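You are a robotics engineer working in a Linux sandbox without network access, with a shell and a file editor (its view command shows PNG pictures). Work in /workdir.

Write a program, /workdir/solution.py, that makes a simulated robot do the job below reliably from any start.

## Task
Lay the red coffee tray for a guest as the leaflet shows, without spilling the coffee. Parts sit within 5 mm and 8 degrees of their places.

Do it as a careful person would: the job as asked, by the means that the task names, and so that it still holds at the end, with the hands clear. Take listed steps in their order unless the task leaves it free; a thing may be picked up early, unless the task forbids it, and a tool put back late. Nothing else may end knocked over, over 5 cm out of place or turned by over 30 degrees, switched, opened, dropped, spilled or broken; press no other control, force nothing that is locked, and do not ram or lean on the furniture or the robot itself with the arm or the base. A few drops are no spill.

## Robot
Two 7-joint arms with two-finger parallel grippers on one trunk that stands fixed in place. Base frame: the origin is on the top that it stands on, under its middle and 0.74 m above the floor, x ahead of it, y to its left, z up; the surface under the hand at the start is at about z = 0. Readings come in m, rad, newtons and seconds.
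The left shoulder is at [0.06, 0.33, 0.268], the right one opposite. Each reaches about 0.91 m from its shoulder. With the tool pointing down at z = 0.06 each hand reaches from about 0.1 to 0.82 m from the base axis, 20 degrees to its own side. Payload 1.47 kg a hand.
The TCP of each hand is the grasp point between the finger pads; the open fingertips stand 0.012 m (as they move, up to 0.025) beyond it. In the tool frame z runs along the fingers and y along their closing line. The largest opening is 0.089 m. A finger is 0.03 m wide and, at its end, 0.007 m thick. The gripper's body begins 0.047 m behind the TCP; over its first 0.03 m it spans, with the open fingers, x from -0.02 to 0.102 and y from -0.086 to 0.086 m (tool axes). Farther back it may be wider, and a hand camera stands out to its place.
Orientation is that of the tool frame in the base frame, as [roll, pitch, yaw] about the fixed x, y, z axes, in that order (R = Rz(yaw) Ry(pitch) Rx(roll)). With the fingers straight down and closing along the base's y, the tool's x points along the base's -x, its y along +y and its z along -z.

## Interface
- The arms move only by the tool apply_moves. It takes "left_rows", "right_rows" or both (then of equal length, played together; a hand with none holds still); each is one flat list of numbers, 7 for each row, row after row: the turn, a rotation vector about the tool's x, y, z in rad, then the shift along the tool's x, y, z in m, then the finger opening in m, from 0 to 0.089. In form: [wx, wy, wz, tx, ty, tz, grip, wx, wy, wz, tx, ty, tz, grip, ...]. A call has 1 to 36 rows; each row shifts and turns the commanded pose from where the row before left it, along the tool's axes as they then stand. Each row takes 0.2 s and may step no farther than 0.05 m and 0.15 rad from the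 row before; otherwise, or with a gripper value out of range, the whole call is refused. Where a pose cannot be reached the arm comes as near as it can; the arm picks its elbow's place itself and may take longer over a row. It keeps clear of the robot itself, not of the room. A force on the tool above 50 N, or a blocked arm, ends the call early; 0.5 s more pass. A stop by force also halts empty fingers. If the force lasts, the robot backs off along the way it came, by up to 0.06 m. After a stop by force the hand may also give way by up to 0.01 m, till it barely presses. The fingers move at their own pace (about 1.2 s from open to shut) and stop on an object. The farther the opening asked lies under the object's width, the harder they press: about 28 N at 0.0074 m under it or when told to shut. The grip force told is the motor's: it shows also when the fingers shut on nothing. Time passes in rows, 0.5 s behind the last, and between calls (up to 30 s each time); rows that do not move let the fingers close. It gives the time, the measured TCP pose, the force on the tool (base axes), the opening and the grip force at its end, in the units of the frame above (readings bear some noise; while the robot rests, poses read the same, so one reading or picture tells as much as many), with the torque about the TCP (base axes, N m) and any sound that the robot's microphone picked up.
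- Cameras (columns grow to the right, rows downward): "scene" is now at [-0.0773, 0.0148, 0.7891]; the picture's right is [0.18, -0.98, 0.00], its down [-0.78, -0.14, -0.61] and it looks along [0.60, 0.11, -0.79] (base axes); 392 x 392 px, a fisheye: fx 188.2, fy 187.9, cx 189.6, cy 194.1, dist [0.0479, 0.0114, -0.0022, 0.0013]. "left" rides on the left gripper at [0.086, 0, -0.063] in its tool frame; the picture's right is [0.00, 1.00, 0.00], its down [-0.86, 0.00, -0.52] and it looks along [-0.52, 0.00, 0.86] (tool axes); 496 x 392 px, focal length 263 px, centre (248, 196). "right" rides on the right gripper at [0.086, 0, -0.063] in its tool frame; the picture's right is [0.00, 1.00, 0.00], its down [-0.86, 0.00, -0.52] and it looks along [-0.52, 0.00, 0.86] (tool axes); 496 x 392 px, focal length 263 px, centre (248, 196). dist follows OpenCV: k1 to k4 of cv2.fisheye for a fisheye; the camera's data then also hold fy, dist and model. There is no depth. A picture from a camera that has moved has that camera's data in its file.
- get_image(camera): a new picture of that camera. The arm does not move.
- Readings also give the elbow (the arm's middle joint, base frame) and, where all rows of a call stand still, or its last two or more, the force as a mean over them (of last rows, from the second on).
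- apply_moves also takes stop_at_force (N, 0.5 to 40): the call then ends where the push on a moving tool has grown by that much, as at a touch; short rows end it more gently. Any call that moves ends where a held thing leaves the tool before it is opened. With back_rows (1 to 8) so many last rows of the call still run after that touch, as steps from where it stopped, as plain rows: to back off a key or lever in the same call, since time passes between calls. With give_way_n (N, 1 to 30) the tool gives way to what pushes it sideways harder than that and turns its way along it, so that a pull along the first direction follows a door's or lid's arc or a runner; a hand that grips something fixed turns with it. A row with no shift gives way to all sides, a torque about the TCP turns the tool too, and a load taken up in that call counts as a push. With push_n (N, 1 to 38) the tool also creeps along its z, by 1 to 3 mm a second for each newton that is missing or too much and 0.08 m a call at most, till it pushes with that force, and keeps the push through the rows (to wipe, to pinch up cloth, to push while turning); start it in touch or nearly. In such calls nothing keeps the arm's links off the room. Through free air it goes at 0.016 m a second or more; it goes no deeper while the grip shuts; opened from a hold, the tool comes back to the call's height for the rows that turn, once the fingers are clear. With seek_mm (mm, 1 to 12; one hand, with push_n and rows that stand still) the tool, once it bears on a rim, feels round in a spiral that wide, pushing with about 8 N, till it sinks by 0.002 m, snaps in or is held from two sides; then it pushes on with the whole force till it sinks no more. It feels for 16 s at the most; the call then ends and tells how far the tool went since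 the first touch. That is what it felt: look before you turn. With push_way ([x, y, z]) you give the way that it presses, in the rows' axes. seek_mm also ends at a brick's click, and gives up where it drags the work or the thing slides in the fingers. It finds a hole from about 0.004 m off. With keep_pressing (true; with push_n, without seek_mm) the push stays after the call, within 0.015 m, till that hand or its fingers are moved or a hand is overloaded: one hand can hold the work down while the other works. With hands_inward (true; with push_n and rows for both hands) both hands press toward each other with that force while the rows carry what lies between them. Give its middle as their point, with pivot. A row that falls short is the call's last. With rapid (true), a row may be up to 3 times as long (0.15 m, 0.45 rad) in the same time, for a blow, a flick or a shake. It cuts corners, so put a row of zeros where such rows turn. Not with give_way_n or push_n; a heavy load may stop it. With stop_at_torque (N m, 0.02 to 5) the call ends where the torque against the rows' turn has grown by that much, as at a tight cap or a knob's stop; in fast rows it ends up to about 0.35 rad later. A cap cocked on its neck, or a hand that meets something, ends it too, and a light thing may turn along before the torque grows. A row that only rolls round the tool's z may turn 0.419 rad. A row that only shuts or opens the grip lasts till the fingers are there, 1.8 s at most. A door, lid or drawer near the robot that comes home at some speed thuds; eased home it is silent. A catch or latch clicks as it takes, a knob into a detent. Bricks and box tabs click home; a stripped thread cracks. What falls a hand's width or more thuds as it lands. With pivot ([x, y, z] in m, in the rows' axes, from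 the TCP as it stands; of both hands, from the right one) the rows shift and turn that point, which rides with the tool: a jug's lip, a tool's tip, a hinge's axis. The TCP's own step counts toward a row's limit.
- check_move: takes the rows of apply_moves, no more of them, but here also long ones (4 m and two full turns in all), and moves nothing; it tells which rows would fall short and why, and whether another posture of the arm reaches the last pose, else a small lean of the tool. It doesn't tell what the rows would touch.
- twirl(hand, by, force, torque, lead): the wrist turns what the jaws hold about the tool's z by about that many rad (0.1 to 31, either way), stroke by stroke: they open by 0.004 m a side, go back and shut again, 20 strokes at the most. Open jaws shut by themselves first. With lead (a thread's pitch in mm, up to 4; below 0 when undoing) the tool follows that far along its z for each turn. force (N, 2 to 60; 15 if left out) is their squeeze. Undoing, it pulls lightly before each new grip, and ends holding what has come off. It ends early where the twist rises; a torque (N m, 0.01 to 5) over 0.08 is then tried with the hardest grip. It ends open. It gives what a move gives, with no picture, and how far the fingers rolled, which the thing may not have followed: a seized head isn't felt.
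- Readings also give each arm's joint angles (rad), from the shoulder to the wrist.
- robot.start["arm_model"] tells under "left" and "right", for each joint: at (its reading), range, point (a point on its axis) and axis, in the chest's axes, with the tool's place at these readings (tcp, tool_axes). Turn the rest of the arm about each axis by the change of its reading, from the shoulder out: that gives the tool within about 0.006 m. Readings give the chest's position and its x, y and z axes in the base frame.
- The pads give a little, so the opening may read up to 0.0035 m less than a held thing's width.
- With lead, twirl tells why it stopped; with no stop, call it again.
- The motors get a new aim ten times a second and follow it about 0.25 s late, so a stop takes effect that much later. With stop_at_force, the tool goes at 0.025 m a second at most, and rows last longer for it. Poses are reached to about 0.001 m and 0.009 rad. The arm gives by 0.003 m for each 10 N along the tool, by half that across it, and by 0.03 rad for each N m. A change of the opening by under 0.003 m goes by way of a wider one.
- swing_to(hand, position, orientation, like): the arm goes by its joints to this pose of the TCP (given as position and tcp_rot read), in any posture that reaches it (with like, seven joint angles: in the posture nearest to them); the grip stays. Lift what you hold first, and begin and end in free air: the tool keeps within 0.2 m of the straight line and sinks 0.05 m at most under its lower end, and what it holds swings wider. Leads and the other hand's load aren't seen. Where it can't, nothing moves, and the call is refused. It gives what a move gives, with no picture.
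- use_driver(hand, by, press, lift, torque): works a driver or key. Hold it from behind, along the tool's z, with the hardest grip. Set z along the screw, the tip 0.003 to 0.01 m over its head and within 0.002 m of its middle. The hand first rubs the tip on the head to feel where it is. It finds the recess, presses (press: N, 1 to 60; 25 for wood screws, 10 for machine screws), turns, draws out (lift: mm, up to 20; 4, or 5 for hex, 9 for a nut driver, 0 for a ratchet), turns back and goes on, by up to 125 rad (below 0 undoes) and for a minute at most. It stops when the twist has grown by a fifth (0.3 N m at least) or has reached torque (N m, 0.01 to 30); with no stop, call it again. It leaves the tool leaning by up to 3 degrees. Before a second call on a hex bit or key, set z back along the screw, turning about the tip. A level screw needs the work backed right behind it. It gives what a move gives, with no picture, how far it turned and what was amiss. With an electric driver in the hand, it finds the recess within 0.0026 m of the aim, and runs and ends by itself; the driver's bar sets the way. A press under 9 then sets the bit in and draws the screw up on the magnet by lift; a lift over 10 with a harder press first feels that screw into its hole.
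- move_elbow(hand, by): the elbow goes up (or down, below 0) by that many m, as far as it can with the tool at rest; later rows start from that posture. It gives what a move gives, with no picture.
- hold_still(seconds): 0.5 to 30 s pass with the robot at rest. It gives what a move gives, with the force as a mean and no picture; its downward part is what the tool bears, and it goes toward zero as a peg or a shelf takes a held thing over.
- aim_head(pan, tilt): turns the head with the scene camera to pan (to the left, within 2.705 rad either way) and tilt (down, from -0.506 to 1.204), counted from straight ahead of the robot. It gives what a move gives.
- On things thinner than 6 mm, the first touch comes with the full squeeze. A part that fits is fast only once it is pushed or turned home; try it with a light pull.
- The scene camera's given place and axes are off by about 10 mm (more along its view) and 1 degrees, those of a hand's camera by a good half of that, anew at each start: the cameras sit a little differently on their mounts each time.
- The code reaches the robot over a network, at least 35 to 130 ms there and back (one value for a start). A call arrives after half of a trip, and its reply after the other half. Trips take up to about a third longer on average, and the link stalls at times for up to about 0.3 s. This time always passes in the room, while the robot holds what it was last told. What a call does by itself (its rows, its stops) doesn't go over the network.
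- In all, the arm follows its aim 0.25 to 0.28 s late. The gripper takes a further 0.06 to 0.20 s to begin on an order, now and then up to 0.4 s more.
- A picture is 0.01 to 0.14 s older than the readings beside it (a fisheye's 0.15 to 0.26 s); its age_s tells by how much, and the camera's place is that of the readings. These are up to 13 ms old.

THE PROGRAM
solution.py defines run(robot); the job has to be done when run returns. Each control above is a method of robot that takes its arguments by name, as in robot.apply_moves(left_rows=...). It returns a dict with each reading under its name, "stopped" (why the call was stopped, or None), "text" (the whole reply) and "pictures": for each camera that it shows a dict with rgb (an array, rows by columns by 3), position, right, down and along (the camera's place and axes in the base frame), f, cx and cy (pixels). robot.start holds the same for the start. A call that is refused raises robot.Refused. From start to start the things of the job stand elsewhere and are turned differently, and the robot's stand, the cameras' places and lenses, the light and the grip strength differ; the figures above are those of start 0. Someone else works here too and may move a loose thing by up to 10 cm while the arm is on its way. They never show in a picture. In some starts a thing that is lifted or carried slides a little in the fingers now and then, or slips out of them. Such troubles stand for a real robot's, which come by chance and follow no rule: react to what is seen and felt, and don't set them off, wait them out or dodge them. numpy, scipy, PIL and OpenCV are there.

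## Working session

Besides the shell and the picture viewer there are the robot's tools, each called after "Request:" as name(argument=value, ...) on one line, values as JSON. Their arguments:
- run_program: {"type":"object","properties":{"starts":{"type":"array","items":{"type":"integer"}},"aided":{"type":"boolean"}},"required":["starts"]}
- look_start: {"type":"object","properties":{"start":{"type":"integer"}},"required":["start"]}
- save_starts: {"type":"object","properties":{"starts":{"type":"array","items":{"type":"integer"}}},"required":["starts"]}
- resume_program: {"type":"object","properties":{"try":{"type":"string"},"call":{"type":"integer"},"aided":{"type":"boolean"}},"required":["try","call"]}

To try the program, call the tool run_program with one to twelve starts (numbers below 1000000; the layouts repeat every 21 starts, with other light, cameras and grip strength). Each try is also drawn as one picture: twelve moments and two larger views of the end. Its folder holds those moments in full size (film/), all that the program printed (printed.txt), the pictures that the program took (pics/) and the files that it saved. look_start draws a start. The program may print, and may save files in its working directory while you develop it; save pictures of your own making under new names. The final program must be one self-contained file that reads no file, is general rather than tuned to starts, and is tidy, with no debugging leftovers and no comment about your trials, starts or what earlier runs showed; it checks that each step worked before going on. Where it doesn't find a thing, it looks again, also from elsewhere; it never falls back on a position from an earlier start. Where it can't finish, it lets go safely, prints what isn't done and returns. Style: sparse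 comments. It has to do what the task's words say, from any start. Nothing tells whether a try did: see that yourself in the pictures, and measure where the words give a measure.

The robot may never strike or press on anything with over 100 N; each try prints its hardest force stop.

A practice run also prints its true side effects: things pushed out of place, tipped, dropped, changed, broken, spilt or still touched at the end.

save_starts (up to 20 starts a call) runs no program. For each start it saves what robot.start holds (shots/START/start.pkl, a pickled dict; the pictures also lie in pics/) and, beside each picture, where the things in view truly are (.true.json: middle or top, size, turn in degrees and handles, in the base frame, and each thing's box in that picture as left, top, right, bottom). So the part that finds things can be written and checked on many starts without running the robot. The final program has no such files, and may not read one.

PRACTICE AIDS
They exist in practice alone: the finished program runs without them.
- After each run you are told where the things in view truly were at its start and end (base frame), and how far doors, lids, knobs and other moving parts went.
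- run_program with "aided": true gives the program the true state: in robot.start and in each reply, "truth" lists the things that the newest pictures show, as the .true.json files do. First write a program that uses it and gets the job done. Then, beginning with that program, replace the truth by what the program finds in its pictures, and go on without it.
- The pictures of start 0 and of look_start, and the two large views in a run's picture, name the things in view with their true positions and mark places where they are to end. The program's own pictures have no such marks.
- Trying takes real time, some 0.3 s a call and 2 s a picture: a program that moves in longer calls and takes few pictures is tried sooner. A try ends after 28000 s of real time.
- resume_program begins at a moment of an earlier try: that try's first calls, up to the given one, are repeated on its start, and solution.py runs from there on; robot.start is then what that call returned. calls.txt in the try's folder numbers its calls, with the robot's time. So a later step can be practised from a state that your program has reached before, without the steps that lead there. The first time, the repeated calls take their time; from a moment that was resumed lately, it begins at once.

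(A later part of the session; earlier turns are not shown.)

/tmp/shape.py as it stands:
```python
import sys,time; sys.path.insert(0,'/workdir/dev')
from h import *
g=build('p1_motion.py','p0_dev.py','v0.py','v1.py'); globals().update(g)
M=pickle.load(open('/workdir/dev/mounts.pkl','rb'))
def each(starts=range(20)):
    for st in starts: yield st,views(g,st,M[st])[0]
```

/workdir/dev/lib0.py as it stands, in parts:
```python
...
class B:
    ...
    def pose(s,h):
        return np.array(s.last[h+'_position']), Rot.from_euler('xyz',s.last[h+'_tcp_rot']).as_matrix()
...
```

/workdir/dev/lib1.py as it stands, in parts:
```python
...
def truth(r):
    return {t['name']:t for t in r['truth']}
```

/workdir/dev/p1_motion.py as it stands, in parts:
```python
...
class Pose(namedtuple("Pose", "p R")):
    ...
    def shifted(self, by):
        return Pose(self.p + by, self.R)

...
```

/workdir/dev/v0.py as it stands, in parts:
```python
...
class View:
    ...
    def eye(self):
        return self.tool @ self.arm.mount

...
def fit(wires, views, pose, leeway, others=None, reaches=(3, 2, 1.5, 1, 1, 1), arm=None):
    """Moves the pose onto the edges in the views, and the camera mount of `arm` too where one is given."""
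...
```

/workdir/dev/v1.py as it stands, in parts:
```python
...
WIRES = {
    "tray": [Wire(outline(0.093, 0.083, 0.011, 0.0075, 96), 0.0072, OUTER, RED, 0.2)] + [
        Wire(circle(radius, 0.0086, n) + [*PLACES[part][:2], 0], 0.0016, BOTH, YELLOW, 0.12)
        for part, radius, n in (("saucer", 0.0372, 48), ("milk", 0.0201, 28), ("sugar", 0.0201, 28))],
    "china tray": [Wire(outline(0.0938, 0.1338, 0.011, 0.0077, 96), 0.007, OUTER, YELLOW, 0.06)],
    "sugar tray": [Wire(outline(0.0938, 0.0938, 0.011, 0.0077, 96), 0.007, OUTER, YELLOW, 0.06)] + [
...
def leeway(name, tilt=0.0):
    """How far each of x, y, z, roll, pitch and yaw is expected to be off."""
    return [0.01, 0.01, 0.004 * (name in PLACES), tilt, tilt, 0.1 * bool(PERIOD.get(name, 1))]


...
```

```bash
cd /workdir; grep -h -B1 "stirrer held[01]" runs/01[12]*/log.txt | grep -o " w[0-9.]* g" | sort | uniq -c | tr '\n' ' '; echo
cat > /tmp/near.py <<'E'
import sys,time; sys.path.insert(0,'/tmp')
from shape import *
R={}; rng=np.random.default_rng(0); Tr={}; O={}
for st,V in each():
    for v in V:
        name,*k=v.tag.split()
        if k==['near']:
            t=v.truth[name]; others={n:p for n,p in v.truth.items() if n!=name}
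            f=fit(WIRES[name],[v],t,leeway(name)*np.array([.3,.3,.1,0,0,.3]),others)
            bad=[]
            for _ in range(8):
                a=rng.uniform(0,6.28); r=rng.uniform(0.008,0.06); p=t.shifted([r*np.cos(a),r*np.sin(a),0])
                b=fit(WIRES[name],[v],p,leeway(name)*np.array([.3,.3,.1,0,0,.3]),others); bad.append(b.met*(np.linalg.norm(b.pose.p-p.p)<0.003))
            R.setdefault(name,[]).append([f.seen,f.met,np.linalg.norm(f.pose.p-t.p)*1000,max(bad)])
        if k==['held2']:
            t=v.truth['tray']; others={n:p for n,p in v.truth.items() if n!='tray'}
            f=fit(WIRES['tray'],[v],t,leeway('tray'),others)
            Tr.setdefault(name,[]).append([f.seen,f.met,np.linalg.norm(f.pose.p-t.p)*1000])
        if k in (['hover'],['check'],['top']):
            for n,t in v.truth.items():
                if n==name: continue
                f=fit(WIRES[n],[v],t,leeway(n),{m:p for m,p in v.truth.items() if m!=n},(3,2,1))
                if f.seen>0.6: O.setdefault(n,[]).append([f.met,np.linalg.norm(v.eye.p-t.p),np.linalg.norm(f.pose.p-t.p)*1000])
for name,r in R.items():
    print('near',name)
    for l,c in zip(('seen','met','shift','bad'),np.array(r).T): print('  ',l,*c.round(2 if l!='shift' else 1))
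for name,r in Tr.items():
    print('tray while holding',name)
    for l,c in zip(('seen','met','shift'),np.array(r).T): print('  ',l,*c.round(2 if l!='shift' else 1))
for n,r in O.items():
    r=np.array(r); r=r[np.argsort(r[:,0])]; print('other',n,len(r),[tuple(map(float,x.round(2))) for x in r[:8]], np.percentile(r[:,2],[50,90,100]).round(1))
E
python3 /tmp/near.py
```

```text
      2  w0.0054 g       2  w0.0058 g       8  w0.0059 g      18  w0.006 g       1  w0.0061 g       2  w0.0062 g       1  w0.0064 g 
near saucer
   seen 0.85 0.88 0.83 0.83 0.82 0.85 0.84 0.81 0.84 0.85 0.86 0.85 0.83 0.84 0.86 0.82 0.83 0.82 0.8 0.83
   met 0.85 0.52 0.88 0.65 0.8 0.9 0.8 0.78 0.96 0.77 0.96 0.92 0.95 0.43 0.85 0.68 0.96 0.92 0.59 0.93
   shift 0.3 1.0 0.5 0.8 1.2 0.5 0.3 1.2 0.3 1.3 0.4 0.5 0.3 1.0 0.5 0.2 0.4 0.7 0.4 0.5
   bad 0.17 0.1 0.19 0.08 0.15 0.06 0.15 0.17 0.12 0.08 0.1 0.09 0.09 0.2 0.1 0.1 0.09 0.12 0.08 0.06
near cup
   seen 1.0 1.0 1.0 1.0 1.0 1.0 1.0 1.0 1.0 1.0 1.0 1.0 1.0 1.0 1.0 1.0 1.0 1.0 1.0 1.0
   met 0.78 0.84 0.61 0.77 0.82 0.81 0.64 0.44 0.59 0.78 0.65 0.92 0.72 0.72 0.62 0.74 0.82 0.63 0.57 0.51
   shift 0.9 0.6 1.1 1.2 1.3 0.6 0.6 1.3 1.2 0.3 0.5 0.2 0.4 0.6 0.3 0.6 0.7 0.5 0.1 1.3
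   bad 0.04 0.06 0.08 0.4 0.08 0.08 0.06 0.09 0.07 0.08 0.11 0.07 0.05 0.08 0.1 0.05 0.14 0.1 0.22 0.08
near milk
   seen 1.0 1.0 1.0 1.0 1.0 1.0 1.0 1.0 1.0 1.0 1.0 1.0 1.0 1.0 1.0 1.0 1.0 1.0 1.0 1.0
   met 0.64 0.87 1.0 0.83 0.59 0.81 0.72 0.39 0.77 1.0 0.77 0.79 0.73 0.47 0.51 0.68 0.7 0.99 0.82 0.81
   shift 0.5 0.2 0.3 0.4 1.7 0.6 0.4 2.0 0.7 0.4 0.3 1.2 1.5 1.0 1.1 0.3 0.4 0.9 0.6 0.2
   bad 0.07 0.09 0.08 0.19 0.14 0.12 0.13 0.13 0.11 0.17 0.23 0.24 0.24 0.11 0.08 0.19 0.11 0.11 0.09 0.2
near sugar
   seen 1.0 1.0 1.0 1.0 1.0 1.0 1.0 1.0 1.0 1.0 1.0 1.0 1.0 1.0 1.0 1.0 1.0 1.0 1.0 1.0
   met 1.0 0.83 0.86 0.82 0.84 0.95 0.93 0.77 0.77 0.89 0.89 1.0 0.88 0.96 0.71 0.94 0.86 0.92 0.67 0.96
   shift 1.0 0.8 0.6 0.5 0.9 0.2 0.7 0.2 0.6 1.0 0.4 0.8 1.3 0.6 1.8 0.4 0.6 1.7 0.5 1.0
   bad 0.06 0.06 0.1 0.05 0.08 0.04 0.06 0.06 0.06 0.04 0.07 0.08 0.06 0.05 0.09 0.06 0.06 0.11 0.15 0.04
near stirrer
   seen 0.9 0.9 0.9 0.9 0.9 0.9 0.9 0.9 0.9 0.88 0.9 0.93 0.9 0.9 0.9 0.9 0.9 0.9
   met 0.91 0.93 0.94 0.94 0.94 0.76 0.78 0.91 0.91 0.92 0.96 0.91 0.94 0.94 1.0 0.95 0.93 0.93
   shift 0.4 0.4 0.9 1.4 0.6 0.6 0.3 0.6 0.7 0.6 0.3 1.2 1.0 0.5 0.7 0.7 0.4 0.8
   bad 0.43 0.3 0.36 0.39 0.4 0.44 0.27 0.46 0.58 0.39 0.13 0.41 0.39 0.49 0.5 0.68 0.5 0.54
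tray while holding saucer
   seen 0.38 0.37 0.2 0.42 0.37 0.15 0.3 0.32 0.22 0.47 0.38 0.48 0.28 0.22 0.35 0.28 0.4 0.18 0.28 0.21
   met 0.57 0.58 0.48 0.53 0.51 0.8 0.52 0.68 0.36 0.64 0.67 0.53 0.58 0.58 0.61 0.56 0.62 0.47 0.66 0.4
   shift 0.4 0.4 1.6 1.2 0.4 2.0 0.4 1.5 1.0 0.5 0.4 0.7 0.3 0.5 0.5 0.1 0.2 0.5 0.4 0.8
tray while holding cup
   seen 0.48 0.46 0.46 0.14 0.45 0.44 0.42 0.47 0.44 0.46 0.43 0.46 0.45 0.2 0.48 0.46 0.5 0.46 0.48 0.46
   met 0.77 0.84 0.57 0.66 0.85 0.84 0.58 0.69 0.53 0.9 0.73 0.86 0.75 0.73 0.58 0.79 0.82 0.61 0.58 0.48
   shift 0.5 0.4 0.4 0.8 0.4 0.5 0.3 0.7 0.7 0.5 0.3 0.2 0.5 0.7 0.2 0.6 0.2 0.6 0.7 1.0
tray while holding milk
   seen 0.41 0.42 0.52 0.47 0.48 0.3 0.42 0.3 0.46 0.36 0.32 0.52 0.38 0.35 0.36 0.34 0.3 0.46 0.34 0.44
   met 0.46 0.49 0.86 0.68 0.86 0.68 0.72 0.71 0.92 0.63 0.94 0.76 0.91 0.79 0.79 0.77 0.82 0.92 0.67 0.91
   shift 0.8 1.6 0.4 1.0 0.1 0.3 0.1 0.9 0.2 1.4 0.5 1.1 0.6 0.4 0.8 0.5 0.6 0.6 0.9 0.4
tray while holding sugar
   seen 0.18 0.38 0.48 0.53 0.4 0.38 0.39 0.37 0.39 0.38 0.38 0.2 0.32 0.38 0.35 0.18 0.16 0.31 0.34 0.4
   met 0.78 0.57 0.91 0.56 0.89 0.69 0.74 0.61 0.92 0.89 0.68 0.79 0.93 0.44 0.91 0.77 0.82 0.76 0.95 0.9
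   shift 0.3 0.9 0.4 0.1 0.3 0.7 0.7 1.2 0.5 1.4 0.5 0.2 0.3 1.5 0.4 0.8 1.3 0.4 0.8 0.7
tray while holding stirrer
   seen 0.24 0.4 0.5 0.44 0.41 0.42 0.29 0.4 0.32 0.42 0.19 0.18 0.28 0.22 0.1 0.2 0.2 0.43
   met 0.87 0.89 0.85 0.48 0.82 0.69 0.69 0.58 0.59 0.78 0.63 0.51 0.47 0.62 0.76 0.83 0.5 0.79
   shift 1.0 0.8 0.5 2.0 0.3 0.2 0.4 0.2 0.7 0.1 0.4 1.4 2.3 1.1 1.7 0.5 1.2 0.3
other tray 30 [(0.51, 0.47, 1.99), (0.53, 0.53, 1.47), (0.56, 0.41, 1.12), (0.59, 0.45, 2.98), (0.7, 0.2, 1.14), (0.73, 0.4, 0.41), (0.73, 0.51, 3.61), (0.76, 0.24, 1.03)] [0.5 1.5 3.6]
other cup 52 [(0.38, 0.2, 1.99), (0.38, 0.2, 2.6), (0.49, 0.21, 0.98), (0.67, 0.28, 3.38), (0.82, 0.33, 4.19), (0.83, 0.27, 2.01), (0.85, 0.26, 1.74), (0.87, 0.32, 2.39)] [1.5 3.3 4.5]
other milk 42 [(0.59, 0.31, 3.03), (0.75, 0.65, 2.36), (0.78, 0.72, 2.68), (0.9, 0.29, 2.93), (0.93, 0.23, 1.97), (0.94, 0.22, 1.17), (0.94, 0.21, 1.85), (0.94, 0.27, 0.55)] [1.4 2.7 4.6]
other china tray 24 [(0.82, 0.39, 1.04), (0.86, 0.31, 0.62), (0.86, 0.28, 0.52), (0.86, 0.32, 0.29), (0.88, 0.24, 0.67), (0.89, 0.23, 0.89), (0.92, 0.26, 0.33), (0.92, 0.27, 0.73)] [0.7 1.2 1.7]
other leaflet 10 [(0.84, 0.34, 1.79), (0.91, 0.23, 0.86), (0.98, 0.28, 0.44), (1.0, 0.55, 6.32), (1.0, 0.57, 9.21), (1.0, 0.51, 0.97), (1.0, 0.31, 1.12), (1.0, 0.59, 5.99)] [1.4 6.6 9.2]
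other stirrer 24 [(0.96, 0.26, 2.28), (0.97, 0.25, 1.48), (1.0, 0.28, 0.96), (1.0, 0.34, 0.58), (1.0, 0.33, 1.4), (1.0, 0.28, 1.7), (1.0, 0.22, 1.23), (1.0, 0.19, 0.43)] [1.4 2.8 4. ]
other sugar tray 42 [(0.47, 0.67, 4.69), (0.53, 0.33, 1.4), (0.55, 0.38, 1.93), (0.55, 0.2, 0.82), (0.6, 0.37, 0.17), (0.61, 0.3, 0.89), (0.62, 0.21, 0.41), (0.62, 0.33, 0.88)] [0.8 1.7 4.7]
other sugar 25 [(0.11, 0.55, 6.95), (0.55, 0.38, 1.7), (0.69, 0.36, 0.55), (0.79, 0.56, 1.81), (0.81, 0.29, 1.88), (0.84, 0.34, 1.38), (0.88, 0.38, 0.71), (0.94, 0.38, 0.81)] [1.1 1.9 6.9]
other saucer 8 [(0.87, 0.39, 1.56), (0.93, 0.28, 0.85), (0.94, 0.23, 0.99), (0.98, 0.27, 0.77), (0.98, 0.24, 0.67), (0.98, 0.24, 1.08), (0.99, 0.21, 0.64), (1.0, 0.23, 0.63)] [0.8 1.2 1.6]
```

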